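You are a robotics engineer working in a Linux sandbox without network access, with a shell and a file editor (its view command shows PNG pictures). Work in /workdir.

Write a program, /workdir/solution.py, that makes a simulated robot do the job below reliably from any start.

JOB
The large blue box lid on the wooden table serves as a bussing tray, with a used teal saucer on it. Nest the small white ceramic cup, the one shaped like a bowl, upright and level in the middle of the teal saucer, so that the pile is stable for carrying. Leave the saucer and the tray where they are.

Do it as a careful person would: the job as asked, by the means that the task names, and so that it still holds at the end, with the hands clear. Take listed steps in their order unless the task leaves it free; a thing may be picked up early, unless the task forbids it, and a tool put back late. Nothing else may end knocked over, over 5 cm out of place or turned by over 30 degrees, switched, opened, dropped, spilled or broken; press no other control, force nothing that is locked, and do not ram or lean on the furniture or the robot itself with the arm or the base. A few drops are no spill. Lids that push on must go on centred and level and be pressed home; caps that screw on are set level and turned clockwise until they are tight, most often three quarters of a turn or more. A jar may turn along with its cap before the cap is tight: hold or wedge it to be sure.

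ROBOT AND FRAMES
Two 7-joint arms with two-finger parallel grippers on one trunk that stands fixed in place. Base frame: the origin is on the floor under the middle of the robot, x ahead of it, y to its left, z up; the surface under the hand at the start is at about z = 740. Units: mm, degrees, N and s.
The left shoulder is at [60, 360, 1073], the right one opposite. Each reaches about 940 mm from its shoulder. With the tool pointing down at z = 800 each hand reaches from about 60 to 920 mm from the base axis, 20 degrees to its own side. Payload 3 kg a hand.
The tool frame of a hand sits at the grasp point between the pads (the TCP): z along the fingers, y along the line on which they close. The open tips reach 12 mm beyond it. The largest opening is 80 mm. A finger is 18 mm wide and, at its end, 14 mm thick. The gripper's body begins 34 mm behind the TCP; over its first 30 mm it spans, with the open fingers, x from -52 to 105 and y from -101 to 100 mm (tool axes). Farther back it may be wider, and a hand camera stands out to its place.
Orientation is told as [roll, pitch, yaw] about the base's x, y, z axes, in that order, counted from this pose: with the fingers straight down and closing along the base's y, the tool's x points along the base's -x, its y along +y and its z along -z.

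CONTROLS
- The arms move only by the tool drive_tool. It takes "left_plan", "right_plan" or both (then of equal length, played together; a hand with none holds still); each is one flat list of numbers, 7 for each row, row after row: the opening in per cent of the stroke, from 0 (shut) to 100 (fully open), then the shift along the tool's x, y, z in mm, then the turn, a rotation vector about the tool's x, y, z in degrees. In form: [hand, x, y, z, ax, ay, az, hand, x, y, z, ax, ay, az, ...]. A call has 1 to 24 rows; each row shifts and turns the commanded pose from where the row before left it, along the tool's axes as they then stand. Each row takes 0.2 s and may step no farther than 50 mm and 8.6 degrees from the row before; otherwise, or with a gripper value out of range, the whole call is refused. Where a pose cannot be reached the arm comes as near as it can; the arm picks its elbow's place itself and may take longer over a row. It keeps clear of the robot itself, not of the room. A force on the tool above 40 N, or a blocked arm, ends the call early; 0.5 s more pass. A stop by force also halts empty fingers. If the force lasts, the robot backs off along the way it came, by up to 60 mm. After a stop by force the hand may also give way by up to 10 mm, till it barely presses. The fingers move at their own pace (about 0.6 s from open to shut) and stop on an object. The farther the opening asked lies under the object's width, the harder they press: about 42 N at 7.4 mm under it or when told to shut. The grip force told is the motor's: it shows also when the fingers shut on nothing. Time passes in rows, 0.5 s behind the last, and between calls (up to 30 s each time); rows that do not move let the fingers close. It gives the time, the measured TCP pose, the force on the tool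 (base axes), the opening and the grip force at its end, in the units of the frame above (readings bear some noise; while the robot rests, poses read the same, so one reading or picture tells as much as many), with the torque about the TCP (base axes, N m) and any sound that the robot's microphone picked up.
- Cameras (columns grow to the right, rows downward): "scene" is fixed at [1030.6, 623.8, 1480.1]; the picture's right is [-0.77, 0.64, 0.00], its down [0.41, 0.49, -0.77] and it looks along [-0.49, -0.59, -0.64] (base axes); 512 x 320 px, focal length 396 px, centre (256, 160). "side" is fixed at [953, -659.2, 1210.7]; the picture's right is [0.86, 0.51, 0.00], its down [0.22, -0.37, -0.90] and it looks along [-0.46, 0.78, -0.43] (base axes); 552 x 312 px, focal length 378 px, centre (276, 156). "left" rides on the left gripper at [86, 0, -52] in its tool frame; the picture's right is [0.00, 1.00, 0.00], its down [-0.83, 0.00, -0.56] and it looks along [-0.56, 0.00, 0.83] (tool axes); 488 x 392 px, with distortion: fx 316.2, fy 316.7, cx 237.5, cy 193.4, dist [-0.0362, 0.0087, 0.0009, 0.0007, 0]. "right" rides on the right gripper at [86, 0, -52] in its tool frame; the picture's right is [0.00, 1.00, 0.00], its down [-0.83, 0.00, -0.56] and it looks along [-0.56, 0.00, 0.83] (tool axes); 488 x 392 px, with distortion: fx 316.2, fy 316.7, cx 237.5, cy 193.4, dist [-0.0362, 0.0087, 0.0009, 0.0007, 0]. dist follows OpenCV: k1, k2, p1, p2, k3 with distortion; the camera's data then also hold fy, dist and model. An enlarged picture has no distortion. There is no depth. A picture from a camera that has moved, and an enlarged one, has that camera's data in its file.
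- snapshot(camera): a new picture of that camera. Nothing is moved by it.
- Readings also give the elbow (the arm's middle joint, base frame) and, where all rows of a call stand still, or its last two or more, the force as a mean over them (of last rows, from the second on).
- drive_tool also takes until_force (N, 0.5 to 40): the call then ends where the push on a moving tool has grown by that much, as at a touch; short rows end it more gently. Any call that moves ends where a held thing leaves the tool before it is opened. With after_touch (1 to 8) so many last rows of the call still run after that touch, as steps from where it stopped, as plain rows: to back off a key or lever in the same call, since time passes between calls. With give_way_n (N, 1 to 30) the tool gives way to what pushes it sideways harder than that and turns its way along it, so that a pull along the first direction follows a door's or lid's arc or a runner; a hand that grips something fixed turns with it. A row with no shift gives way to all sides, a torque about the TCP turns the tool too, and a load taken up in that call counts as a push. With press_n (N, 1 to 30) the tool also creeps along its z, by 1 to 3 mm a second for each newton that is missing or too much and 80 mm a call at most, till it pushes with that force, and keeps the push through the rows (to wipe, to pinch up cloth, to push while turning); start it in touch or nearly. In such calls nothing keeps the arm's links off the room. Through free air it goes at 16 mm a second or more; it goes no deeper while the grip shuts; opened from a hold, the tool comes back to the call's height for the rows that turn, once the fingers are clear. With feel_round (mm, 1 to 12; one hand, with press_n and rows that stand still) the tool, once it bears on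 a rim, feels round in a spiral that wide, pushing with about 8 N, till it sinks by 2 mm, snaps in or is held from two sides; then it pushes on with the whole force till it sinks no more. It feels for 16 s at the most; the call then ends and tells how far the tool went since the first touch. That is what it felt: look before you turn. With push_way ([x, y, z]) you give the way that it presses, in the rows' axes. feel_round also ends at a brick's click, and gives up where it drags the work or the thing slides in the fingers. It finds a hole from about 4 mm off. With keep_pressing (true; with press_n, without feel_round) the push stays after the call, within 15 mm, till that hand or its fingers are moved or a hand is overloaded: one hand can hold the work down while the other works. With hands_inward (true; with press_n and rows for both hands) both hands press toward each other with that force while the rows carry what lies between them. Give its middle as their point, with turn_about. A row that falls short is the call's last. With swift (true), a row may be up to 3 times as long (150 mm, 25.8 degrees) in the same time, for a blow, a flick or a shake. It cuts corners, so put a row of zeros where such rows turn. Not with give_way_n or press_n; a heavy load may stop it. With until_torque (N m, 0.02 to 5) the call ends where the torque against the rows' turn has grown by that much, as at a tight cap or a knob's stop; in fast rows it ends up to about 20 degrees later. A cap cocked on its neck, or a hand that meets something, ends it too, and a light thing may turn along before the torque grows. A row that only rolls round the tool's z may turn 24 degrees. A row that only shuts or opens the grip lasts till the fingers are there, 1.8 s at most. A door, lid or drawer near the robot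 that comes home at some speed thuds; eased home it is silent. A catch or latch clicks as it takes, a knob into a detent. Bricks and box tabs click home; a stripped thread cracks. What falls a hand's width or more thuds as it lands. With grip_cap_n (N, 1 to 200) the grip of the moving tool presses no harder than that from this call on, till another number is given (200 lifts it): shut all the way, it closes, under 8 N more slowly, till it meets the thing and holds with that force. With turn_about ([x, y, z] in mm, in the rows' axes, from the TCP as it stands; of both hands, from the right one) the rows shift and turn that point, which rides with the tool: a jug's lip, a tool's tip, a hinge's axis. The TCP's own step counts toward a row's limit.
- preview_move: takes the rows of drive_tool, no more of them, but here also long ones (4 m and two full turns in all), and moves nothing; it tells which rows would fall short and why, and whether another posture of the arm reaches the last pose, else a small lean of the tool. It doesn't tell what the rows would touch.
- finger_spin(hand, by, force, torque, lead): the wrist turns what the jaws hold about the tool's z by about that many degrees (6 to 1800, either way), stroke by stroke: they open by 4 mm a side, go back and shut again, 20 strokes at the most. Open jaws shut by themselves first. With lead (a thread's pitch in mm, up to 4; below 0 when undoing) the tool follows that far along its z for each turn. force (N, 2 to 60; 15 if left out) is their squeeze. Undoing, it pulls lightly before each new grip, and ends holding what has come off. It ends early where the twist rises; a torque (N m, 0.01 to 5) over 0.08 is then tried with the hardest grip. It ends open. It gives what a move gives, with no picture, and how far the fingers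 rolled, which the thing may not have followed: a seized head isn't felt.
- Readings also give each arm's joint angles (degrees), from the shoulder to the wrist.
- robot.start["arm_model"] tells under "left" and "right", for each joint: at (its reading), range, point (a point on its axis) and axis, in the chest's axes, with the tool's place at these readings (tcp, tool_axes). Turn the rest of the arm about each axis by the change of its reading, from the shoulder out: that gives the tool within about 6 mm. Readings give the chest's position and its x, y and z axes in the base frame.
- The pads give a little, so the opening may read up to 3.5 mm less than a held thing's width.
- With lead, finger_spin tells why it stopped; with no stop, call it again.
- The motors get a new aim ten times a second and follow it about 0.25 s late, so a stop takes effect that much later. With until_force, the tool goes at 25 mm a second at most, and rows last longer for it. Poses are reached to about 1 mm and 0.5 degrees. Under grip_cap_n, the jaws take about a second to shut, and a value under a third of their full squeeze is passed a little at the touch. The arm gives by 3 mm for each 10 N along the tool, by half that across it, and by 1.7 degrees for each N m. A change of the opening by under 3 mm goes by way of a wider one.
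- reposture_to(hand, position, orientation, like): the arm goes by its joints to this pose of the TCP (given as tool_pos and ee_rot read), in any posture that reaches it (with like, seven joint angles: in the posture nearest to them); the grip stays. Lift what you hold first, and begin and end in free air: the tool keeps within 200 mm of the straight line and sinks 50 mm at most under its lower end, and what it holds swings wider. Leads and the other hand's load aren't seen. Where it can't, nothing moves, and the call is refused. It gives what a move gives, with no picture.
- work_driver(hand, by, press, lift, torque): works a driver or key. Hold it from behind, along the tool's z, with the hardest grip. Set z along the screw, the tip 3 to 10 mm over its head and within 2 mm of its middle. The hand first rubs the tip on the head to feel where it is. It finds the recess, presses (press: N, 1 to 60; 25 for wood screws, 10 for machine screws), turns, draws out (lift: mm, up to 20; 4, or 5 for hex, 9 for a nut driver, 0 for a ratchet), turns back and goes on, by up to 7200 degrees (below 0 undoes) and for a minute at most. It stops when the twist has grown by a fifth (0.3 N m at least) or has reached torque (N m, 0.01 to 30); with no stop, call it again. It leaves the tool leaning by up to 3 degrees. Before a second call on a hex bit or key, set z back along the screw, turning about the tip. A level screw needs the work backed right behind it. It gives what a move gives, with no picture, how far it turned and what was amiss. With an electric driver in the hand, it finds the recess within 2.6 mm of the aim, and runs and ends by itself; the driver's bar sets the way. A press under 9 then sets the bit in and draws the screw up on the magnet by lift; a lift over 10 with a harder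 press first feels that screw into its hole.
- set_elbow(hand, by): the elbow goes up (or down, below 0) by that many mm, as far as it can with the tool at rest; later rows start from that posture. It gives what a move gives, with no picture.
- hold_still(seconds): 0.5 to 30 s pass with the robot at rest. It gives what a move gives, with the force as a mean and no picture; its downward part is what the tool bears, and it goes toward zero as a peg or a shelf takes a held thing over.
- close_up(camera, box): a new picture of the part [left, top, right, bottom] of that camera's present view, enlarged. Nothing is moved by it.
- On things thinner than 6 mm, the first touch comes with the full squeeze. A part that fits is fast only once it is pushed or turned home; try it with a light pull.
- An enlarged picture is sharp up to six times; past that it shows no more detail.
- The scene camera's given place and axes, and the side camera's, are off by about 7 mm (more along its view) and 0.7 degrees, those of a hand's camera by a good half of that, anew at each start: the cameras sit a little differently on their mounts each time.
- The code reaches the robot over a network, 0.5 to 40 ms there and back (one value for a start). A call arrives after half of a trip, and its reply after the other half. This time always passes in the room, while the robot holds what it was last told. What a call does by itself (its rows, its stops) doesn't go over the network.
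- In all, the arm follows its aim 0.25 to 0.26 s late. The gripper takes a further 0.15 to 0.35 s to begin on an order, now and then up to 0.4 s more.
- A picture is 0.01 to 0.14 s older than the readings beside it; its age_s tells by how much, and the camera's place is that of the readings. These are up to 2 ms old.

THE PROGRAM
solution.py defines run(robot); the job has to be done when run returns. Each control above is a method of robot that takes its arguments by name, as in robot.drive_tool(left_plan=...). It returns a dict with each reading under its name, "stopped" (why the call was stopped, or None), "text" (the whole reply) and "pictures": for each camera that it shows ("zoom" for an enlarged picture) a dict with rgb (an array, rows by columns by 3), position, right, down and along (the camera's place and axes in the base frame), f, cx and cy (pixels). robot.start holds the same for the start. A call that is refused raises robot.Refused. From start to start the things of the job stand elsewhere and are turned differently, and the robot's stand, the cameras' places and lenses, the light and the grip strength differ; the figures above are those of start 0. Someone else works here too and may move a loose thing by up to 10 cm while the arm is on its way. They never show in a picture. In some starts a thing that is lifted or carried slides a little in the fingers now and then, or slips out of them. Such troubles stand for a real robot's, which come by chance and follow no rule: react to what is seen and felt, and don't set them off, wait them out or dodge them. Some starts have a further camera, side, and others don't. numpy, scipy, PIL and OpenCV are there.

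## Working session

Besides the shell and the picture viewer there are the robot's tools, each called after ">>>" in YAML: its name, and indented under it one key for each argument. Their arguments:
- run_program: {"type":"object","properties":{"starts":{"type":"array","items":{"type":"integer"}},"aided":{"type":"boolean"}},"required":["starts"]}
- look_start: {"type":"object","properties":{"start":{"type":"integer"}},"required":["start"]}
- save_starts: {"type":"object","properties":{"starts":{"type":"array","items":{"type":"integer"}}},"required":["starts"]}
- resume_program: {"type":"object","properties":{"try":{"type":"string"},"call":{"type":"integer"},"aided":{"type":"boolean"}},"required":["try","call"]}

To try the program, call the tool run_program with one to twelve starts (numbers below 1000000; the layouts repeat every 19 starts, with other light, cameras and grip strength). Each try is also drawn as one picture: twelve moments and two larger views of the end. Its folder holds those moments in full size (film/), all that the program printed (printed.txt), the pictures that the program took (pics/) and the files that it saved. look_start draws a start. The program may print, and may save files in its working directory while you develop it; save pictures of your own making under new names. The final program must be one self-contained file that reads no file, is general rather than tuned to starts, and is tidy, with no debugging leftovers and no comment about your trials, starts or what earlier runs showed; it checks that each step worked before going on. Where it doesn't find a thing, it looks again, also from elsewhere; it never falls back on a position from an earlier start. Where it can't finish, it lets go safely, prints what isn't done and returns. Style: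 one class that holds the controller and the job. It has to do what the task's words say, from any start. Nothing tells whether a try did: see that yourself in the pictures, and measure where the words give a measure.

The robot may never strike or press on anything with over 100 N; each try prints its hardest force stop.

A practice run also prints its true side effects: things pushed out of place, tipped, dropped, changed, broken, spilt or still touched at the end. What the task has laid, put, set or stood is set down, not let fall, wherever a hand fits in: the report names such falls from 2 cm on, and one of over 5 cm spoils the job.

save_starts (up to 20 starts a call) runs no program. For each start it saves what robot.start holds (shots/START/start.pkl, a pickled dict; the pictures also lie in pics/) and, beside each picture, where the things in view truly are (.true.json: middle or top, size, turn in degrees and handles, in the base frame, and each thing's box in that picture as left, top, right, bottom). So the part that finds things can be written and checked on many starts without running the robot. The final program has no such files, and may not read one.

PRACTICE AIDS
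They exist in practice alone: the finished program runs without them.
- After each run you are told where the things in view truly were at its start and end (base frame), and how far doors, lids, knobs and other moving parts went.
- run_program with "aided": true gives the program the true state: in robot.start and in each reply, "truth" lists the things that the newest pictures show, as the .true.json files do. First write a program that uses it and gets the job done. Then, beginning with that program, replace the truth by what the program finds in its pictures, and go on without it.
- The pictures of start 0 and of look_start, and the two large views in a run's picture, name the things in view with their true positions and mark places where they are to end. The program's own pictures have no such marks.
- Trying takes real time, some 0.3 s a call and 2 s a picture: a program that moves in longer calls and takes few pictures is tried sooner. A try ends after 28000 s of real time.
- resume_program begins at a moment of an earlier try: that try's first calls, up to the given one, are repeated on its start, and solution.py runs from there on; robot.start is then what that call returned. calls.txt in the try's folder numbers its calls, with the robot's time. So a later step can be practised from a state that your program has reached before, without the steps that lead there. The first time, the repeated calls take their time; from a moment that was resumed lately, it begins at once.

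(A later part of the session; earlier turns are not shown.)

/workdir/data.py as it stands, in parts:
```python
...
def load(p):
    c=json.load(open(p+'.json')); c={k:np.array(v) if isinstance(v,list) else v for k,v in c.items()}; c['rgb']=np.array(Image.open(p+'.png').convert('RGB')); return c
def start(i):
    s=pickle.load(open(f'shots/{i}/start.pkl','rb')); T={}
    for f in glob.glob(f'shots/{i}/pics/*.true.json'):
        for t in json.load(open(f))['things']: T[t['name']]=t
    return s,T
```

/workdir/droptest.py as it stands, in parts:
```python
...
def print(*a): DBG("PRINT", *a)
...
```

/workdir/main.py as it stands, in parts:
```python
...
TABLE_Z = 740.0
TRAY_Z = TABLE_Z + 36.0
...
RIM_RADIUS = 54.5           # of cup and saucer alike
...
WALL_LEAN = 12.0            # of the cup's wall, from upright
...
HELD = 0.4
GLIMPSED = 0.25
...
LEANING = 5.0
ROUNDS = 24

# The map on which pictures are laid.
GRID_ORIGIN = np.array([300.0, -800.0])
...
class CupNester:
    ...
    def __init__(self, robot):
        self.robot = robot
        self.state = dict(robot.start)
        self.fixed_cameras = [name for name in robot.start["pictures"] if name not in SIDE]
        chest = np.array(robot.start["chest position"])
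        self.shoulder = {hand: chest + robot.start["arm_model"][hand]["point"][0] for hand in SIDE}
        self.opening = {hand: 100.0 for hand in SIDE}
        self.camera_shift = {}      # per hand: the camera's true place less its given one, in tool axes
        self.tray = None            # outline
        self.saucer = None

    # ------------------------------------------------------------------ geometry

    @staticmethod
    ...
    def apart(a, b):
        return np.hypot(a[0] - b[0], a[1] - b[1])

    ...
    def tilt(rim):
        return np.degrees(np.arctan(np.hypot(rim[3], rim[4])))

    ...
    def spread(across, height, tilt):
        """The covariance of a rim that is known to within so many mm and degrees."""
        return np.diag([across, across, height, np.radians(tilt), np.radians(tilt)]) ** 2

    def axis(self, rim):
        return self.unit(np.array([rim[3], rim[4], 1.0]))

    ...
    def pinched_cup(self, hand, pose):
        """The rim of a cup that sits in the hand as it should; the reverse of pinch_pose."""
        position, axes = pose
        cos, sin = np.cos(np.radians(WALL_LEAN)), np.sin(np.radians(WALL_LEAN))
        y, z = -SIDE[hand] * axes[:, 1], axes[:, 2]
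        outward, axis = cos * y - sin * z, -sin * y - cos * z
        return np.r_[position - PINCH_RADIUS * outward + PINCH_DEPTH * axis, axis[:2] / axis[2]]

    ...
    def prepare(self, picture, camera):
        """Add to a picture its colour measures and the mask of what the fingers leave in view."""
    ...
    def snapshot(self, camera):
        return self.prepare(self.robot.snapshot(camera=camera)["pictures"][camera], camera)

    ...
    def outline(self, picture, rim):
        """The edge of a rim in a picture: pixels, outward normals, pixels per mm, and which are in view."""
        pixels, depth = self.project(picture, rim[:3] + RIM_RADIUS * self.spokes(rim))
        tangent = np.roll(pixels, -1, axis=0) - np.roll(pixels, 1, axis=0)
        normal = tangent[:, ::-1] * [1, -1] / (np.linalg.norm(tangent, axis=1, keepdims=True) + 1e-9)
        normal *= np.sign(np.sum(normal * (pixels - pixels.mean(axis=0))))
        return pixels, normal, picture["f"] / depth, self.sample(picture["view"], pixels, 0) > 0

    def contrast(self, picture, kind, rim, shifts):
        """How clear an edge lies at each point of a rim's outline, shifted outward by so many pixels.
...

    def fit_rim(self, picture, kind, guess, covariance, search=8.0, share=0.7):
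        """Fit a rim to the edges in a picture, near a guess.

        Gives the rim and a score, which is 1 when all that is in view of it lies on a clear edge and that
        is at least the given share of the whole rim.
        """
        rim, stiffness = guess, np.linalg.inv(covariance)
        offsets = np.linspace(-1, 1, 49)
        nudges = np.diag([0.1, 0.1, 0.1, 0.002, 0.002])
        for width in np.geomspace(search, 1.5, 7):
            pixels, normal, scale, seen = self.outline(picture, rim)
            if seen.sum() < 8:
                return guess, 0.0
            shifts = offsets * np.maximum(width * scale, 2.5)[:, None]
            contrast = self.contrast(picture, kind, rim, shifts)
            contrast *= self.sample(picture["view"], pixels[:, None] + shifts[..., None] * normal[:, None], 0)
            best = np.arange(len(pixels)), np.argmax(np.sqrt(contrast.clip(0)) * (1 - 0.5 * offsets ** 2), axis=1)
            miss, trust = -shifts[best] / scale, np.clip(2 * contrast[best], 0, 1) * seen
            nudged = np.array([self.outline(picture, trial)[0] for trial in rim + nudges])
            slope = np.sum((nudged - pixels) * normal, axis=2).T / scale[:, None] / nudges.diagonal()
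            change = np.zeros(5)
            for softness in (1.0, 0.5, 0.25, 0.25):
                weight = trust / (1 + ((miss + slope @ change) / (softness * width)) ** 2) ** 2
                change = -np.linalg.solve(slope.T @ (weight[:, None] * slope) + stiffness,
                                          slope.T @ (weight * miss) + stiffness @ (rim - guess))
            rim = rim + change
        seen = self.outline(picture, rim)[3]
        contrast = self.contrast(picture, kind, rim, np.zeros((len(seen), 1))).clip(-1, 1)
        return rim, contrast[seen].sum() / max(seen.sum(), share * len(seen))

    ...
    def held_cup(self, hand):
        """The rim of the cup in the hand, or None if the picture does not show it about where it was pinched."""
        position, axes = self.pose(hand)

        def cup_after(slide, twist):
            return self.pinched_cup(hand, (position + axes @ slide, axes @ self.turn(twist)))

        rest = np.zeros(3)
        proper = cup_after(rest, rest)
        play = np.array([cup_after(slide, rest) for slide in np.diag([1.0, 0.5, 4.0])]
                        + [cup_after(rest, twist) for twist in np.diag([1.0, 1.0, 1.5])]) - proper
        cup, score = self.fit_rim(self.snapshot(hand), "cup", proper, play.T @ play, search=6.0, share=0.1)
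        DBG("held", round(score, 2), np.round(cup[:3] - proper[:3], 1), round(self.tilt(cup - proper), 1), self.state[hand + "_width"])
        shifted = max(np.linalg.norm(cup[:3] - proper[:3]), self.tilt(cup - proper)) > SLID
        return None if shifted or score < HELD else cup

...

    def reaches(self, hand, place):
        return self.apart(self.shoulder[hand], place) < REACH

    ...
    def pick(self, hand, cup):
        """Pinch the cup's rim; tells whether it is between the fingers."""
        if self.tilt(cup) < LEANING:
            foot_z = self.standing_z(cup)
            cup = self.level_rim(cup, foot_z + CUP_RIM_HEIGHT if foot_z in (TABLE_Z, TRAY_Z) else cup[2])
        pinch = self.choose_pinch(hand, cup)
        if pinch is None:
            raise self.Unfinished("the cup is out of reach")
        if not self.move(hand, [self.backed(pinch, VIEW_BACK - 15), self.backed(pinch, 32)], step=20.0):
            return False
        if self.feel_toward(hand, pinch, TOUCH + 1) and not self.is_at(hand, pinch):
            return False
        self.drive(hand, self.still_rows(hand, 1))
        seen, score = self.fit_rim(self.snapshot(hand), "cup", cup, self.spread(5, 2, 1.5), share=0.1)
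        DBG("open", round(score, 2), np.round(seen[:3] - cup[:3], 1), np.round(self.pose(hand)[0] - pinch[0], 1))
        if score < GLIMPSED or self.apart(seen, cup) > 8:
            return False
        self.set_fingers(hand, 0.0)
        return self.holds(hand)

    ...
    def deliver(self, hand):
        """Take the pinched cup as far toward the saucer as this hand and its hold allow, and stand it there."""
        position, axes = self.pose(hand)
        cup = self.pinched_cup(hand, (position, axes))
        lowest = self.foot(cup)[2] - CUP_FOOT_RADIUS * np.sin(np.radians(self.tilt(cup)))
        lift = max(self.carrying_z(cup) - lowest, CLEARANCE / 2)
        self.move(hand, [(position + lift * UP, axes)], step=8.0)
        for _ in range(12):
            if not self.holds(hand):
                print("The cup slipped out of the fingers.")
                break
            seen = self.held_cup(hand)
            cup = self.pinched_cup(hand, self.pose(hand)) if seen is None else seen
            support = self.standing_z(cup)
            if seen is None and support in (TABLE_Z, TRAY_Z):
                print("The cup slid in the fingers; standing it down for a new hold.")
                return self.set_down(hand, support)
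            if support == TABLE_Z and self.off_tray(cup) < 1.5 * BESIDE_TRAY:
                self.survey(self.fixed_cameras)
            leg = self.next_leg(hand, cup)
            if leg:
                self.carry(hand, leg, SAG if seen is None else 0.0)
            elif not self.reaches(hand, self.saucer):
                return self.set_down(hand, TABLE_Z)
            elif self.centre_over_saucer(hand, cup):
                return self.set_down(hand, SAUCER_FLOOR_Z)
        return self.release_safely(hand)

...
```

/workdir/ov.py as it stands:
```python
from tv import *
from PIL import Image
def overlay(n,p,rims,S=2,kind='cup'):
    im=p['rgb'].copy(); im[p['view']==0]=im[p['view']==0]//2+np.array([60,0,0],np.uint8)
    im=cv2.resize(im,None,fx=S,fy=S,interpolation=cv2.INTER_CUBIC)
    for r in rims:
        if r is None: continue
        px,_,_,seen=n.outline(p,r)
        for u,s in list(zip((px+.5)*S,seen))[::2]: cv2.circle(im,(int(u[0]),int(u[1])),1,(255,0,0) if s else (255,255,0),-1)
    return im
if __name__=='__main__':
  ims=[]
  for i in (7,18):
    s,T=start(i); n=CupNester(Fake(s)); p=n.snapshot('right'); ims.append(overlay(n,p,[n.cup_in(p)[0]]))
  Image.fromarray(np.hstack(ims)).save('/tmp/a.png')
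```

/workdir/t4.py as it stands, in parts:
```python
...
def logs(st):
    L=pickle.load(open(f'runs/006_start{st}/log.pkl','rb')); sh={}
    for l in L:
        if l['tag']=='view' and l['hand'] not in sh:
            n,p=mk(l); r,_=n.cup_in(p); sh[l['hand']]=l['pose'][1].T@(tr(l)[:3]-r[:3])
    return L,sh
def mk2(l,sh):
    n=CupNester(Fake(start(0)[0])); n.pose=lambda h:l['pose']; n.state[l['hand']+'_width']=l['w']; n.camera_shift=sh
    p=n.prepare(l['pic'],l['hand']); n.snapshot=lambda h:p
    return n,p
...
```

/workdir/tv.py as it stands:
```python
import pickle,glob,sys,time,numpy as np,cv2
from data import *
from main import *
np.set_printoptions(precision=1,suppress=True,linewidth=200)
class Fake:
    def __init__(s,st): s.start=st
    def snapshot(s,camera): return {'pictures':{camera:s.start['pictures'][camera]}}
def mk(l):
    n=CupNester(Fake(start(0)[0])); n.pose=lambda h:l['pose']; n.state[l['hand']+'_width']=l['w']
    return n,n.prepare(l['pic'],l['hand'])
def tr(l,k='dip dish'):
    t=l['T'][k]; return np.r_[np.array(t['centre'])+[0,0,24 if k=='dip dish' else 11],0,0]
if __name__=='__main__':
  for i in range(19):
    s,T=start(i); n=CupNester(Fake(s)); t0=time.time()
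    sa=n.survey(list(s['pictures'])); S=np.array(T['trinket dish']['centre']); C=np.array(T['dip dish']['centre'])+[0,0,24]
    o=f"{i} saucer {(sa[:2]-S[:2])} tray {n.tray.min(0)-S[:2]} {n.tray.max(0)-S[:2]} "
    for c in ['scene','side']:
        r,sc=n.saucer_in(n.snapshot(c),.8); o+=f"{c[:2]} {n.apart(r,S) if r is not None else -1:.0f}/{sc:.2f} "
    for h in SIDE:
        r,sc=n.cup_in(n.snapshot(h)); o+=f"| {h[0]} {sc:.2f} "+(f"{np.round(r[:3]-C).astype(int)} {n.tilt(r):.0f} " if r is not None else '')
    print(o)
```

```bash
cd /workdir && cat m.py; python m.py /tmp/a.png 2 runs/012_start14/pics/025_right.png runs/012_start14/pics/028_right.png runs/012_start14/pics/042_right.png runs/012_start14/pics/045_right.png; cat runs/012_start14/pics/028_right.json; head -50 runs/012_start14/calls.txt | cut -c1-160
```

```text
import sys,numpy as np
from PIL import Image, ImageDraw
# m.py out cols files...
out=sys.argv[1]; cols=int(sys.argv[2]); fs=sys.argv[3:]
ims=[Image.open(f).convert('RGB') for f in fs]
w=max(i.width for i in ims); h=max(i.height for i in ims)
rows=(len(ims)+cols-1)//cols
M=Image.new('RGB',(w*cols,h*rows))
for k,i in enumerate(ims):
    M.paste(i,((k%cols)*w,(k//cols)*h)); ImageDraw.Draw(M).text(((k%cols)*w+3,(k//cols)*h+3),fs[k].split('/')[-1],fill=(255,255,0))
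M.save(out)
{"position": [686.6, 94.7, 857.2], "right": [-0.7228, -0.6599, -0.205], "down": [-0.6421, 0.532, 0.552], "along": [-0.2552, 0.5306, -0.8083], "f": 316.2, "cx": 237.5, "cy": 193.4, "fy": 316.7, "dist": [-0.0362, 0.0087, 0.0009, 0.0007, 0], "model": "radial", "age_s": 0.124}1 0.1 s snapshot
2 0.2 s snapshot
3 0.3 s snapshot
4 0.4 s snapshot
5 1.5 s snapshot
6 1.6 s snapshot
7 2.3 s close_up
8 4.8 s drive_tool
9 8.3 s drive_tool
10 8.4 s snapshot
11 10.7 s drive_tool
12 10.7 s snapshot
13 13.4 s drive_tool
14 13.4 s snapshot
15 14.1 s snapshot
16 14.9 s snapshot
17 14.9 s snapshot
18 15.5 s preview_move
19 17.4 s drive_tool
20 20.1 s drive_tool
21 20.9 s drive_tool
22 20.9 s snapshot
23 22.8 s drive_tool
24 24.3 s drive_tool
25 24.4 s snapshot
26 27.2 s drive_tool
27 28.9 s drive_tool
28 31.2 s drive_tool
29 31.3 s snapshot
30 31.9 s snapshot
31 32.7 s snapshot
32 32.7 s snapshot
33 33.3 s preview_move
34 35.0 s drive_tool
35 37.7 s drive_tool
36 38.5 s drive_tool
37 38.5 s snapshot
38 40.4 s drive_tool
39 41.9 s drive_tool
40 41.9 s snapshot
41 44.6 s drive_tool
42 46.4 s drive_tool
43 48.5 s drive_tool
44 48.5 s snapshot
45 49.3 s snapshot
46 50.1 s snapshot
47 50.1 s snapshot
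48 50.6 s preview_move
49 52.3 s drive_tool
50 55.1 s drive_tool
```

View /tmp/a.png

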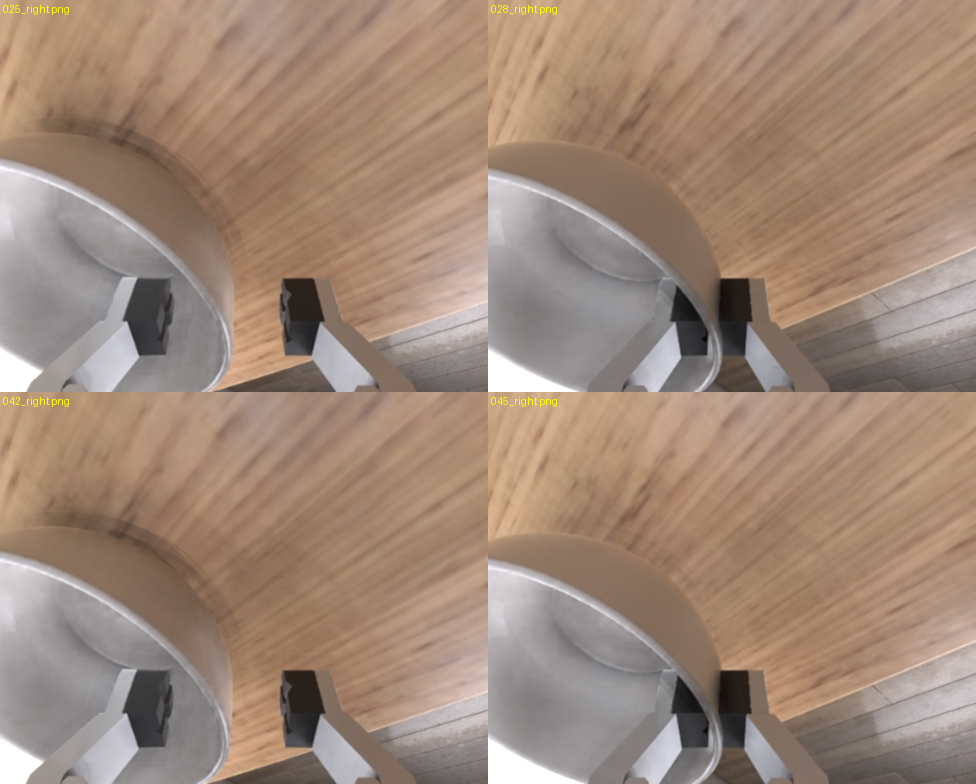

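```bash
cd /workdir && cat > t6.py <<'E'
from ov import *
import sys
CAM=np.array([86,0,-52.])
def pose_from(p):
    # tool axes from the camera axes
    C=np.column_stack([p['right'],p['down'],p['along']])
    T=np.array([[0,1,0],[-0.829,0,-0.559],[-0.559,0,0.829]]).T
    axes=C@np.linalg.inv(T); u,s,v=np.linalg.svd(axes); axes=u@v
    return p['position']-axes@CAM, axes
def setup(path,hand,shift,w):
    p=load(path); n=CupNester(Fake(start(0)[0])); pose=pose_from(p); n.pose=lambda h:pose; n.state[hand+'_width']=w; n.camera_shift={hand:np.array(shift)}
    q=n.prepare(p,hand); n.snapshot=lambda h:q
    return n,q,pose
if __name__=='__main__':
  ims=[]
  for f in ('028','045'):
    n,q,pose=setup(f'runs/012_start14/pics/{f}_right','right',[-0.9,3.1,-3],3.3)
    proper=n.pinched_cup('right',pose)
    fits=[]; orig=n.fit_rim
    def fr(*a,**k):
        r=orig(*a,**k); fits.append(r); return r
    n.fit_rim=fr
    n.held_cup('right'); r,sc=fits[-1]
    print(pose[0],proper,r-proper,sc)
    px,nm,scale,seen=n.outline(q,r)
    c=n.contrast(q,'cup',r,np.zeros((180,1)))[:,0]
    spokes=n.spokes(r); sight=q['position']-r[:3]-RIM_RADIUS*spokes; wall=spokes-np.tan(np.radians(WALL_LEAN))*n.axis(r)
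    facing=np.sum(wall*sight,axis=1)/np.linalg.norm(sight,axis=1)
    for i in np.where(seen)[0]: print(px[i].round(),round(facing[i],2),round(c[i],2),round(scale[i],1))
    ims.append(overlay(n,q,[r],2)[250:,:600])
  Image.fromarray(np.hstack(ims)).save('/tmp/a.png')
E
python t6.py
```

```text
[636.2 165.6 806.8] [674.2 200.2 813.6   0.   -0. ] [-0.4  0.2  0.7 -0.  -0. ] 0.6110260661055402
[  4. 356.] -1.01 0.04 2.6
[  8. 358.] -1.02 0.01 2.5
[ 12. 361.] -1.02 0.02 2.5
[ 17. 363.] -1.02 -0.01 2.5
[ 21. 365.] -1.02 0.0 2.5
[ 25. 368.] -1.02 0.04 2.5
[ 29. 370.] -1.02 -0.03 2.5
[ 34. 372.] -1.02 -0.03 2.5
[ 38. 374.] -1.02 0.01 2.5
[ 42. 376.] -1.01 -0.02 2.5
[ 46. 378.] -1.01 0.0 2.5
[ 51. 380.] -1.01 -0.01 2.5
[ 55. 382.] -1.01 -0.0 2.5
[ 59. 384.] -1.0 0.0 2.5
[ 64. 385.] -1.0 0.02 2.5
[ 68. 387.] -0.99 -0.01 2.5
[186. 270.] 0.53 1.28 4.5
[181. 264.] 0.55 1.89 4.5
[175. 258.] 0.56 2.39 4.5
[169. 253.] 0.58 2.74 4.6
[163. 247.] 0.59 2.6 4.6
[156. 242.] 0.6 3.03 4.7
[149. 236.] 0.61 3.87 4.7
[142. 231.] 0.62 3.31 4.7
[135. 226.] 0.62 3.63 4.8
[127. 220.] 0.62 4.07 4.8
[119. 215.] 0.62 3.55 4.8
[111. 210.] 0.61 3.85 4.8
[103. 206.] 0.6 4.55 4.9
[ 95. 201.] 0.59 4.61 4.9
[ 87. 197.] 0.58 4.26 4.9
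[ 78. 192.] 0.56 4.69 4.9
[ 70. 188.] 0.55 4.91 4.9
[ 61. 185.] 0.53 5.03 4.9
[ 53. 181.] 0.51 4.29 4.9
[ 44. 178.] 0.48 4.09 4.9
[ 36. 175.] 0.46 3.13 4.9
[ 27. 172.] 0.43 2.42 4.9
[ 19. 169.] 0.4 2.01 4.9
[ 11. 167.] 0.38 1.9 4.9
[  3. 165.] 0.35 10.92 4.9
[635.9 166.4 806.1] [673.8 201.1 813.2   0.   -0. ] [-0.3  0.3 -0.1 -0.  -0. ] 0.5701828911190941
[  5. 354.] -1.01 -0.01 2.5
[  9. 356.] -1.02 0.05 2.5
[ 14. 359.] -1.02 0.01 2.5
[ 18. 361.] -1.02 0.03 2.5
[ 22. 363.] -1.02 0.02 2.5
[ 26. 366.] -1.02 0.01 2.5
[ 30. 368.] -1.02 0.0 2.5
[ 35. 370.] -1.02 -0.02 2.5
[ 39. 372.] -1.02 -0.02 2.5
[ 43. 374.] -1.01 0.03 2.5
[ 47. 376.] -1.01 -0.02 2.5
[ 52. 378.] -1.01 -0.0 2.5
[ 56. 380.] -1.01 -0.01 2.5
[ 60. 382.] -1.0 -0.03 2.5
[ 64. 383.] -1.0 -0.0 2.5
[ 69. 385.] -0.99 -0.02 2.5
[ 73. 387.] -0.99 -0.05 2.5
[187. 267.] 0.52 1.02 4.4
[182. 261.] 0.54 2.11 4.5
[176. 256.] 0.56 2.41 4.5
[170. 250.] 0.57 2.55 4.5
[164. 245.] 0.59 3.21 4.6
[157. 239.] 0.6 3.35 4.6
[150. 234.] 0.6 2.81 4.6
[143. 228.] 0.61 3.54 4.7
[136. 223.] 0.61 3.68 4.7
[128. 218.] 0.61 3.66 4.7
[121. 213.] 0.61 3.86 4.8
[113. 208.] 0.6 3.9 4.8
[105. 203.] 0.6 4.0 4.8
[ 97. 199.] 0.59 4.76 4.8
[ 88. 194.] 0.57 4.37 4.8
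[ 80. 190.] 0.56 4.23 4.9
[ 72. 186.] 0.54 4.9 4.9
[ 63. 182.] 0.52 4.61 4.9
[ 55. 179.] 0.5 4.62 4.9
[ 46. 176.] 0.48 3.48 4.9
[ 38. 173.] 0.45 2.87 4.9
[ 30. 170.] 0.43 2.13 4.9
[ 22. 168.] 0.4 1.86 4.9
[ 14. 165.] 0.37 1.34 4.9
[  6. 163.] 0.34 -0.01 4.8
```

View /tmp/a.png

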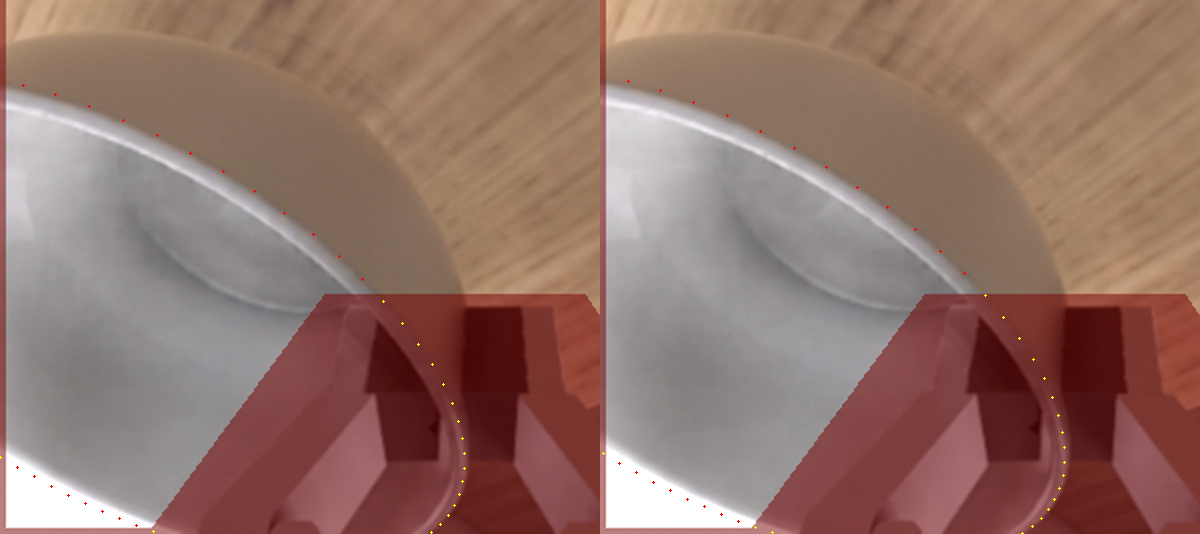

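```bash
cd /workdir && python - <<'E'
import re
s=open('main.py').read()
s=s.replace('''search=8.0, share=0.7):
        """Fit a rim to the edges in a picture, near a guess.

        Gives the rim and a score, which is 1 when all that is in view of it lies on a clear edge and that
        is at least the given share of the whole rim.
''','''search=8.0, share=0.7, least=-1.0):
        """Fit a rim to the edges in a picture, near a guess.

        Gives the rim and a score, which is 1 when all that is in view of it lies on a clear edge and that
        is at least the given share of the whole rim. An edge of the wrong sign counts as `least`.
''')
s=s.replace("np.zeros((len(seen), 1))).clip(-1, 1)","np.zeros((len(seen), 1))).clip(least, 1)")
s=s.replace('''proper, play.T @ play, search=6.0, share=0.1)''','''proper, play.T @ play,
                                  search=6.0, share=0.1, least=0.0)''')
s=s.replace('''self.spread(5, 2, 1.5), share=0.1)''','''self.spread(5, 2, 1.5), share=0.1, least=0.0)''')
open('main.py','w').write(s)
E
cat > t7.py <<'E'
from t6 import *
from t4 import logs, mk2
import main
main.DBG=lambda *a:None
def scores(n,hand):
    out=[]
    orig=CupNester.fit_rim
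    for least in (-1.0,0.0):
        fits=[]
        def fr(*a,**k):
            k['least']=least; r=orig(n,*a,**k); fits.append(r); return r
        n.fit_rim=fr; n.held_cup(hand); out.append(fits[-1])
    return out
print('start14, varying shift')
for dy in (0,1,2):
  for dx in (-1,0,1):
    n,q,pose=setup('runs/012_start14/pics/028_right','right',[-0.9+dx,3.1+dy,-3],3.3)
    print(dx,dy,[round(s,2) for r,s in scores(n,'right')],end=' | ')
print()
for st in [1,2,6,8,11,13]:
    L,sh=logs(st); print('---',st)
    for l in L:
        if l['tag'] in ('lifted','carry1','carry3','carry5','down') and l['w']>1:
            n,p=mk2(l,sh); C=tr(l); proper=n.pinched_cup(l['hand'],l['pose'])
            a,b=scores(n,l['hand'])
            print(f"{l['tag']:6s} {l['hand']:5s} w {l['w']:.1f} sc {a[1]:.2f} {b[1]:.2f} seen-proper {b[0][:3]-proper[:3]} tilt {n.tilt(b[0]-proper):.1f}",'true-proper',C[:3]-proper[:3],l['T'].get('dip dish').get('tilt'))
E
python t7.py
```

```text
start14, varying shift
-1 0 [np.float64(0.56), np.float64(0.57)] | 0 0 [np.float64(0.61), np.float64(0.61)] | 1 0 [np.float64(0.47), np.float64(0.6)] | -1 1 [np.float64(0.44), np.float64(0.52)] | 0 1 [np.float64(0.5), np.float64(0.55)] | 1 1 [np.float64(0.46), np.float64(0.59)] | -1 2 [np.float64(0.37), np.float64(0.49)] | 0 2 [np.float64(0.27), np.float64(0.51)] | 1 2 [np.float64(0.14), np.float64(0.55)] | Traceback (most recent call last):
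  File "/workdir/t7.py", line 21, in <module>
    L,sh=logs(st); print('---',st)
         ~~~~^^^^
  File "/workdir/t4.py", line 6, in logs
    n,p=mk(l); r,_=n.cup_in(p); sh[l['hand']]=l['pose'][1].T@(tr(l)[:3]-r[:3])
                   ~~~~~~~~^^^
  File "/workdir/main.py", line 426, in cup_in
    guesses = [disc for disc in discs if self.could_be_cup(picture, disc)] + list(known)
                                         ~~~~~~~~~~~~~~~~~^^^^^^^^^^^^^^^
  File "/workdir/main.py", line 412, in could_be_cup
    standing_z = self.standing_z(rim)
  File "/workdir/main.py", line 133, in standing_z
    from_saucer = self.apart(place, self.saucer)
  File "/workdir/main.py", line 94, in apart
    return np.hypot(a[0] - b[0], a[1] - b[1])
                           ~^^^
TypeError: 'NoneType' object is not subscriptable
```

```bash
cd /workdir && cat > t7.py <<'E'
from t6 import *
import main
main.DBG=lambda *a:None
def logs(st):
    L=pickle.load(open(f'runs/006_start{st}/log.pkl','rb')); sh={}
    for l in L:
        if l['tag']=='view' and l['hand'] not in sh:
            n,p=mk(l); r,_=n.fit_rim(p,'cup',tr(l),n.spread(15,15,8)); sh[l['hand']]=l['pose'][1].T@(tr(l)[:3]-r[:3])
    return L,sh
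def mk2(l,sh):
    n=CupNester(Fake(start(0)[0])); n.pose=lambda h:l['pose']; n.state[l['hand']+'_width']=l['w']; n.camera_shift=sh
    p=n.prepare(l['pic'],l['hand']); n.snapshot=lambda h:p
    return n,p
def scores(n,hand):
    orig=CupNester.fit_rim; fits=[]
    def fr(*a,**k):
        r=orig(n,*a,**k); fits.append(r); return r
    n.fit_rim=fr; n.held_cup(hand); r=fits[-1][0]; q=n.snapshot(hand)
    seen=n.outline(q,r)[3]; c=n.contrast(q,'cup',r,np.zeros((180,1)))[:,0]
    spokes=n.spokes(r); sight=q['position']-r[:3]-RIM_RADIUS*spokes; wall=spokes-np.tan(np.radians(WALL_LEAN))*n.axis(r)
    facing=np.sum(wall*sight,axis=1)/np.linalg.norm(sight,axis=1)
    near=seen&(facing>0)
    d=max(seen.sum(),18)
    return r,(c.clip(-1,1)[seen].sum()/d, c.clip(0,1)[seen].sum()/d, c.clip(-1,1)[near].sum()/max(near.sum(),18)),(seen.sum(),near.sum())
if __name__=='__main__':
 for st in [1,2,6,8,11,13]:
    L,sh=logs(st); print('---',st)
    for l in L:
        if l['tag'] in ('lifted','carry1','carry3','carry5','down') and l['w']>1:
            n,p=mk2(l,sh); C=tr(l); proper=n.pinched_cup(l['hand'],l['pose'])
            r,s,k=scores(n,l['hand'])
            print(f"{l['tag']:6s} {l['hand']:5s} w {l['w']:.1f} sc {s[0]:.2f} {s[1]:.2f} near {s[2]:.2f} n {k[0]} {k[1]} seen-proper {r[:3]-proper[:3]} tilt {n.tilt(r-proper):.1f}",'true-proper',C[:3]-proper[:3],l['T'].get('dip dish').get('tilt'))
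E
python t7.py
```

```text
--- 1
lifted right w 8.8 sc 0.91 0.92 near 1.00 n 33 26 seen-proper [-0.7 -0.4  4.5] tilt 0.2 true-proper [0.6 1.4 3.2] 0
carry1 right w 8.8 sc 0.60 0.76 near 0.56 n 32 26 seen-proper [-0.8 -0.5  4.8] tilt 0.2 true-proper [0.  1.3 3.9] 0
carry3 right w 8.7 sc 0.90 0.93 near 0.87 n 32 26 seen-proper [-1.   0.1  4.8] tilt 0.3 true-proper [0.  1.  3.1] 0
carry5 right w 8.7 sc 0.95 0.95 near 0.96 n 32 26 seen-proper [-0.9  0.   4.5] tilt 0.3 true-proper [1.1 1.6 3.5] 0
down   right w 8.3 sc 0.63 0.74 near 0.94 n 34 26 seen-proper [-1.2  0.3  4.3] tilt 0.5 true-proper [0.6 0.8 4.4] 2
--- 2
lifted left  w 2.7 sc 1.00 1.00 near 1.00 n 44 28 seen-proper [0.  0.7 0. ] tilt 0.9 true-proper [-1.2  0.2  1.1] 1
carry1 left  w 2.7 sc 1.00 1.00 near 1.00 n 43 27 seen-proper [0.  0.6 0. ] tilt 0.8 true-proper [-0.5  0.7  0.8] 1
down   left  w 2.7 sc 1.00 1.00 near 1.00 n 43 27 seen-proper [-0.   0.5  0.1] tilt 1.0 true-proper [-0.4  0.9  0.4] 1
lifted right w 3.5 sc 0.87 0.88 near 0.99 n 58 31 seen-proper [-0.2  1.1 -2.3] tilt 0.6 true-proper [-1.3  1.3 -1.6] 1
carry1 right w 3.5 sc 0.87 0.87 near 1.00 n 58 31 seen-proper [-0.2  1.1 -2.3] tilt 0.7 true-proper [-1.3  1.9 -2.1] 1
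carry3 right w 2.6 sc 0.87 0.89 near 1.00 n 59 31 seen-proper [-0.2  1.2 -2.6] tilt 1.1 true-proper [-1.2  1.5 -3. ] 2
carry5 right w 2.6 sc 0.89 0.89 near 1.00 n 58 30 seen-proper [-0.2  1.3 -2.1] tilt 1.5 true-proper [-0.5  1.2 -2.5] 2
down   right w 2.6 sc 0.87 0.88 near 1.00 n 58 30 seen-proper [-0.2  1.2 -1.9] tilt 1.4 true-proper [-0.3  1.  -2.5] 2
--- 6
lifted left  w 2.9 sc 1.00 1.00 near 1.00 n 31 23 seen-proper [-0.7 -0.6  1.7] tilt 0.5 true-proper [-1.2 -1.   1.1] 1
carry1 left  w 2.9 sc 1.00 1.00 near 1.00 n 31 23 seen-proper [-0.6 -0.5  1.4] tilt 0.5 true-proper [-1.3 -0.9  0.9] 1
down   left  w 2.9 sc 1.00 1.00 near 1.00 n 31 23 seen-proper [-0.6 -0.5  1.8] tilt 0.5 true-proper [-1.8 -0.4  1.4] 1
lifted right w 2.4 sc 0.98 0.98 near 0.96 n 47 29 seen-proper [ 0.7 -0.9 -1.9] tilt 1.2 true-proper [ 0.  -2.2 -1.1] 0
carry1 right w 2.4 sc 0.98 0.98 near 0.96 n 47 29 seen-proper [ 0.7 -0.8 -1.9] tilt 1.1 true-proper [ 0.1 -2.  -0.6] 1
carry3 right w 2.4 sc 0.93 0.94 near 0.89 n 46 28 seen-proper [ 0.6 -0.7 -1.1] tilt 0.5 true-proper [-0.  -1.8 -0.8] 0
carry5 right w 2.4 sc 0.94 0.95 near 0.90 n 46 28 seen-proper [ 0.3 -0.1 -1.2] tilt 0.4 true-proper [ 0.3 -1.3 -0.2] 0
down   right w 2.4 sc 0.96 0.96 near 0.93 n 45 28 seen-proper [ 0.4 -0.2 -1. ] tilt 0.3 true-proper [ 0.4 -1.9 -0.4] 1
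--- 8
lifted right w 4.5 sc 0.55 0.77 near 1.00 n 56 31 seen-proper [ 0.5 -0.6 -0.5] tilt 1.1 true-proper [-0.2 -0.5  0.2] 0
carry1 right w 4.5 sc 0.65 0.82 near 1.00 n 55 32 seen-proper [ 0.7 -0.5 -1.4] tilt 1.0 true-proper [-1.  -0.9 -0. ] 0
carry3 right w 4.5 sc 0.55 0.74 near 0.91 n 55 31 seen-proper [ 0.6 -0.8 -0.7] tilt 0.9 true-proper [-0.5 -0.4 -0.4] 0
carry5 right w 4.5 sc 0.58 0.74 near 0.86 n 56 31 seen-proper [ 0.3 -0.2 -0.1] tilt 0.3 true-proper [-0.2 -1.  -0.1] 0
down   right w 4.5 sc 0.51 0.72 near 0.78 n 55 30 seen-proper [ 0.1 -0.  -0.1] tilt 0.2 true-proper [-0.8  0.1 -0.3] 0
--- 11
lifted right w 3.8 sc 1.00 1.00 near 1.00 n 19 19 seen-proper [-0.2  0.2 -0.3] tilt 0.2 true-proper [-1.7  0.7 -0.2] 1
carry1 right w 3.8 sc 1.00 1.00 near 1.00 n 18 18 seen-proper [-0.2  0.1  0.2] tilt 0.2 true-proper [-1.9  0.9 -0.3] 1
carry3 right w 3.8 sc 1.00 1.00 near 1.00 n 18 18 seen-proper [-0.2  0.1  0.2] tilt 0.1 true-proper [-1.8  0.8  0.1] 1
carry5 right w 3.8 sc 0.94 0.94 near 0.94 n 17 17 seen-proper [-0.4 -0.   1.5] tilt 0.2 true-proper [-2.2  0.5 -0.6] 1
down   right w 3.8 sc 0.89 0.94 near 0.89 n 18 18 seen-proper [-0.5 -0.1  1.8] tilt 0.2 true-proper [-1.6  1.   0.6] 1
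--- 13
lifted left  w 3.7 sc 1.00 1.00 near 1.00 n 52 30 seen-proper [ 0.2 -0.5 -1.3] tilt 0.8 true-proper [-0.4 -0.9 -1.1] 1
carry1 left  w 3.7 sc 1.00 1.00 near 1.00 n 53 29 seen-proper [ 0.1 -0.8 -0.9] tilt 0.7 true-proper [ 0.1 -2.3 -1. ] 1
down   left  w 3.7 sc 1.00 1.00 near 1.00 n 52 29 seen-proper [ 0.2 -0.5 -1.3] tilt 0.8 true-proper [ 0.4 -1.7 -1.8] 1
lifted left  w 2.8 sc 1.00 1.00 near 1.00 n 50 29 seen-proper [-0.2 -0.7 -0.6] tilt 0.9 true-proper [-1.1 -1.3 -0.7] 1
carry1 left  w 2.8 sc 1.00 1.00 near 1.00 n 48 27 seen-proper [-0.3 -0.7 -0.3] tilt 0.8 true-proper [-1.2 -1.1 -0.8] 1
down   left  w 2.8 sc 1.00 1.00 near 1.00 n 49 28 seen-proper [-0.2 -0.7 -0.5] tilt 0.9 true-proper [-1.4 -1.7  0. ] 1
lifted left  w 2.4 sc -0.02 0.07 near -0.08 n 49 28 seen-proper [0.1 0.2 0.1] tilt 0.2 true-proper [  2.2   0.1 -13.2] 1
carry1 left  w 2.4 sc -0.01 0.07 near -0.07 n 50 29 seen-proper [ 0.1  0.1 -0.3] tilt 0.1 true-proper [  2.2  -0.1 -13.5] 1
down   left  w 2.4 sc -0.01 0.06 near -0.04 n 56 31 seen-proper [ 0.5 -0.4 -2.9] tilt 0.4 true-proper [  1.6   0.2 -12.7] 1
lifted left  w 2.9 sc 1.00 1.00 near 1.00 n 45 28 seen-proper [0.1 0.9 1. ] tilt 1.3 true-proper [-0.9  0.6  1.3] 0
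carry1 left  w 2.9 sc 1.00 1.00 near 1.00 n 45 28 seen-proper [0.1 1.  1.1] tilt 1.2 true-proper [-0.3  0.9  1.2] 1
down   left  w 2.9 sc 1.00 1.00 near 1.00 n 45 28 seen-proper [0.1 0.8 1. ] tilt 1.2 true-proper [-1.1  0.7  1.1] 1
lifted left  w 6.6 sc 0.93 0.93 near 1.00 n 47 32 seen-proper [-0.5  0.9  4. ] tilt 1.1 true-proper [ 0.2 -0.1  3.4] 1
carry1 left  w 6.6 sc 0.90 0.90 near 1.00 n 49 33 seen-proper [-0.4  1.1  4.1] tilt 1.1 true-proper [ 0.4 -0.4  3.5] 1
down   left  w 6.6 sc 0.90 0.91 near 1.00 n 49 33 seen-proper [-0.5  0.9  4.3] tilt 1.2 true-proper [ 0.6 -0.4  3.9] 1
```

```bash
cd /workdir && cat > t8.py <<'E'
from t7 import *
rng=np.random.default_rng(0)
res={'slide':[], 'moved':[]}
tags=set()
for st in [1,2,6,8,11,13]:
    L,sh=logs(st)
    for l in L:
        tags.add(l['tag'])
        if l['tag'] in ('lifted','carry3','carry5') and l['w']>1:
            n,p=mk2(l,sh); C=tr(l); pose=l['pose']; proper=n.pinched_cup(l['hand'],pose)
            if abs(C[2]-proper[2])>6: continue
            for dz in (10,13,16,20):
                n.pose=lambda h:(pose[0]+[0,0,dz+C[2]-proper[2]],pose[1])
                r,s,k=scores(n,l['hand'])
                pr=n.pinched_cup(l['hand'],n.pose(0))
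                res['slide'].append((s[0],s[1],np.linalg.norm(r[:3]-pr[:3]),np.linalg.norm(r[:3]-C[:3])))
            for _ in range(6):
                a=rng.uniform(0,6.28); d=rng.uniform(15,90); g=proper+np.r_[d*np.cos(a),d*np.sin(a),0,0,0]
                r,s=CupNester.fit_rim(n,p,'cup',g,n.spread(5,2,1.5),share=0.1,least=0.0)
                r1,s1=CupNester.fit_rim(n,p,'cup',g,n.spread(5,2,1.5),share=0.1)
                res['moved'].append((s1,s,n.apart(r,g),d))
print(tags)
a=np.array(res['slide']); print('slide n',len(a),'accepted old',((a[:,0]>.4)&(a[:,2]<7)).sum(),'new',((a[:,1]>.4)&(a[:,2]<7)).sum()); print(a[(a[:,1]>.3)&(a[:,2]<7)].round(2).tolist())
a=np.array(res['moved']); print('moved n',len(a),'accepted old',((a[:,0]>.25)&(a[:,2]<8)).sum(),'new',((a[:,1]>.4)&(a[:,2]<8)).sum())
E
python t8.py
```

```text
{'view', 'carry3', 'park_zoom', 'carry1', 'carry5', 'lifted', 'lost', 'open', 'park', 'down', 'after'}
slide n 84 accepted old 3 new 4
[[0.31, 0.32, 0.36, 12.74], [0.17, 0.33, 3.66, 6.55], [0.36, 0.38, 0.5, 12.55], [0.4, 0.4, 3.22, 12.91], [0.34, 0.34, 1.86, 11.31], [0.36, 0.36, 3.97, 12.23], [0.29, 0.3, 2.65, 10.55], [0.37, 0.38, 1.26, 17.34], [0.34, 0.37, 2.97, 17.28], [0.37, 0.37, 0.41, 16.46], [0.32, 0.34, 2.92, 17.24], [0.37, 0.39, 2.26, 15.37], [0.35, 0.38, 4.2, 16.07], [0.19, 0.35, 1.5, 8.72], [0.38, 0.38, 2.03, 15.1], [0.36, 0.39, 0.77, 15.35], [0.33, 0.35, 4.39, 15.84], [0.16, 0.31, 2.23, 7.94], [0.39, 0.39, 1.33, 14.3], [0.4, 0.41, 1.55, 14.52], [0.38, 0.42, 3.64, 16.52], [0.34, 0.34, 0.33, 13.35], [0.26, 0.34, 0.44, 16.45], [0.25, 0.32, 3.78, 16.38], [0.44, 0.44, 0.76, 9.52], [0.41, 0.41, 2.87, 10.5], [0.37, 0.37, 1.73, 8.69], [0.33, 0.33, 3.66, 9.91], [0.22, 0.34, 1.77, 8.44]]
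moved n 126 accepted old 17 new 19
```

```bash
cd /workdir && sed -i "s/res\['slide'\].append((s\[0\],s\[1\],/res['slide'].append((s[0],s[2],/" t8.py && python t8.py && cat > t9.py <<'E'
from t7 import *
import re
# all held pictures of run 012 start 14
for f in ('028','045'):
  for dy in (0,1,2):
    for dx in (-1,0,1):
        n,q,pose=setup(f'runs/012_start14/pics/{f}_right','right',[-0.9+dx,3.1+dy,-3],3.3)
        print(np.round(scores(n,'right')[1],2).tolist(),end=' ')
  print()
E
python t9.py
```

```text
{'carry5', 'lost', 'after', 'park_zoom', 'down', 'view', 'park', 'open', 'carry3', 'lifted', 'carry1'}
slide n 84 accepted old 3 new 3
[[0.31, 0.31, 0.36, 12.74], [0.36, 0.36, 0.5, 12.55], [0.4, 0.4, 3.22, 12.91], [0.34, 0.34, 1.86, 11.31], [0.36, 0.36, 3.97, 12.23], [0.37, 0.37, 1.26, 17.34], [0.34, 0.34, 2.97, 17.28], [0.37, 0.37, 0.41, 16.46], [0.32, 0.32, 2.92, 17.24], [0.37, 0.37, 2.26, 15.37], [0.35, 0.35, 4.2, 16.07], [0.38, 0.38, 2.03, 15.1], [0.36, 0.36, 0.77, 15.35], [0.33, 0.33, 4.39, 15.84], [0.39, 0.39, 1.33, 14.3], [0.4, 0.4, 1.55, 14.52], [0.38, 0.38, 3.64, 16.52], [0.34, 0.34, 0.33, 13.35], [0.44, 0.44, 0.76, 9.52], [0.41, 0.41, 2.87, 10.5], [0.37, 0.37, 1.73, 8.69], [0.33, 0.33, 3.66, 9.91]]
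moved n 126 accepted old 17 new 19
[0.56, 0.57, 0.91] [0.61, 0.61, 1.0] [0.47, 0.6, 1.0] [0.44, 0.52, 0.73] [0.5, 0.55, 0.9] [0.46, 0.59, 0.97] [0.37, 0.49, 0.62] [0.27, 0.51, 0.7] [0.14, 0.55, 0.92] 
[0.55, 0.56, 0.95] [0.57, 0.58, 0.96] [0.47, 0.57, 0.98] [0.44, 0.5, 0.73] [0.5, 0.53, 0.86] [0.25, 0.58, 0.95] [0.44, 0.52, 0.71] [0.42, 0.52, 0.7] [0.09, 0.51, 0.74] 
```

```bash
cd /workdir && python - <<'E'
s=open('main.py').read()
s=s.replace('''ROUNDS = 24
''','''ROUNDS = 24
NEW_HOLDS = 3               # in a row on the word of a picture; after that the fingers' opening decides
''')
s=s.replace('''        self.saucer = None

''','''        self.saucer = None
        self.new_holds = 0

''',1)
s=s.replace('''        if score < GLIMPSED or self.apart(seen, cup) > 8:
            return False
''','''        if (score < HELD or self.apart(seen, cup) > 8) and self.tries_new_hold():
            return False
''')
s=s.replace('''    def reaches(self, hand, place):
''','''    def tries_new_hold(self):
        self.new_holds += 1
        return self.new_holds <= NEW_HOLDS

    def reaches(self, hand, place):
''')
s=s.replace('''            if seen is None and support in (TABLE_Z, TRAY_Z):
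                print(''','''            if seen is not None:
                self.new_holds = 0
            elif support in (TABLE_Z, TRAY_Z) and self.tries_new_hold():
                print(''')
open('main.py','w').write(s)
E
cp main.py solution.py; python -c "import solution"; grep -n "new_hold" main.py
```

```text
82:        self.new_holds = 0
542:    def tries_new_hold(self):
543:        self.new_holds += 1
544:        return self.new_holds <= NEW_HOLDS
613:        if (score < HELD or self.apart(seen, cup) > 8) and self.tries_new_hold():
705:                self.new_holds = 0
706:            elif support in (TABLE_Z, TRAY_Z) and self.tries_new_hold():
```

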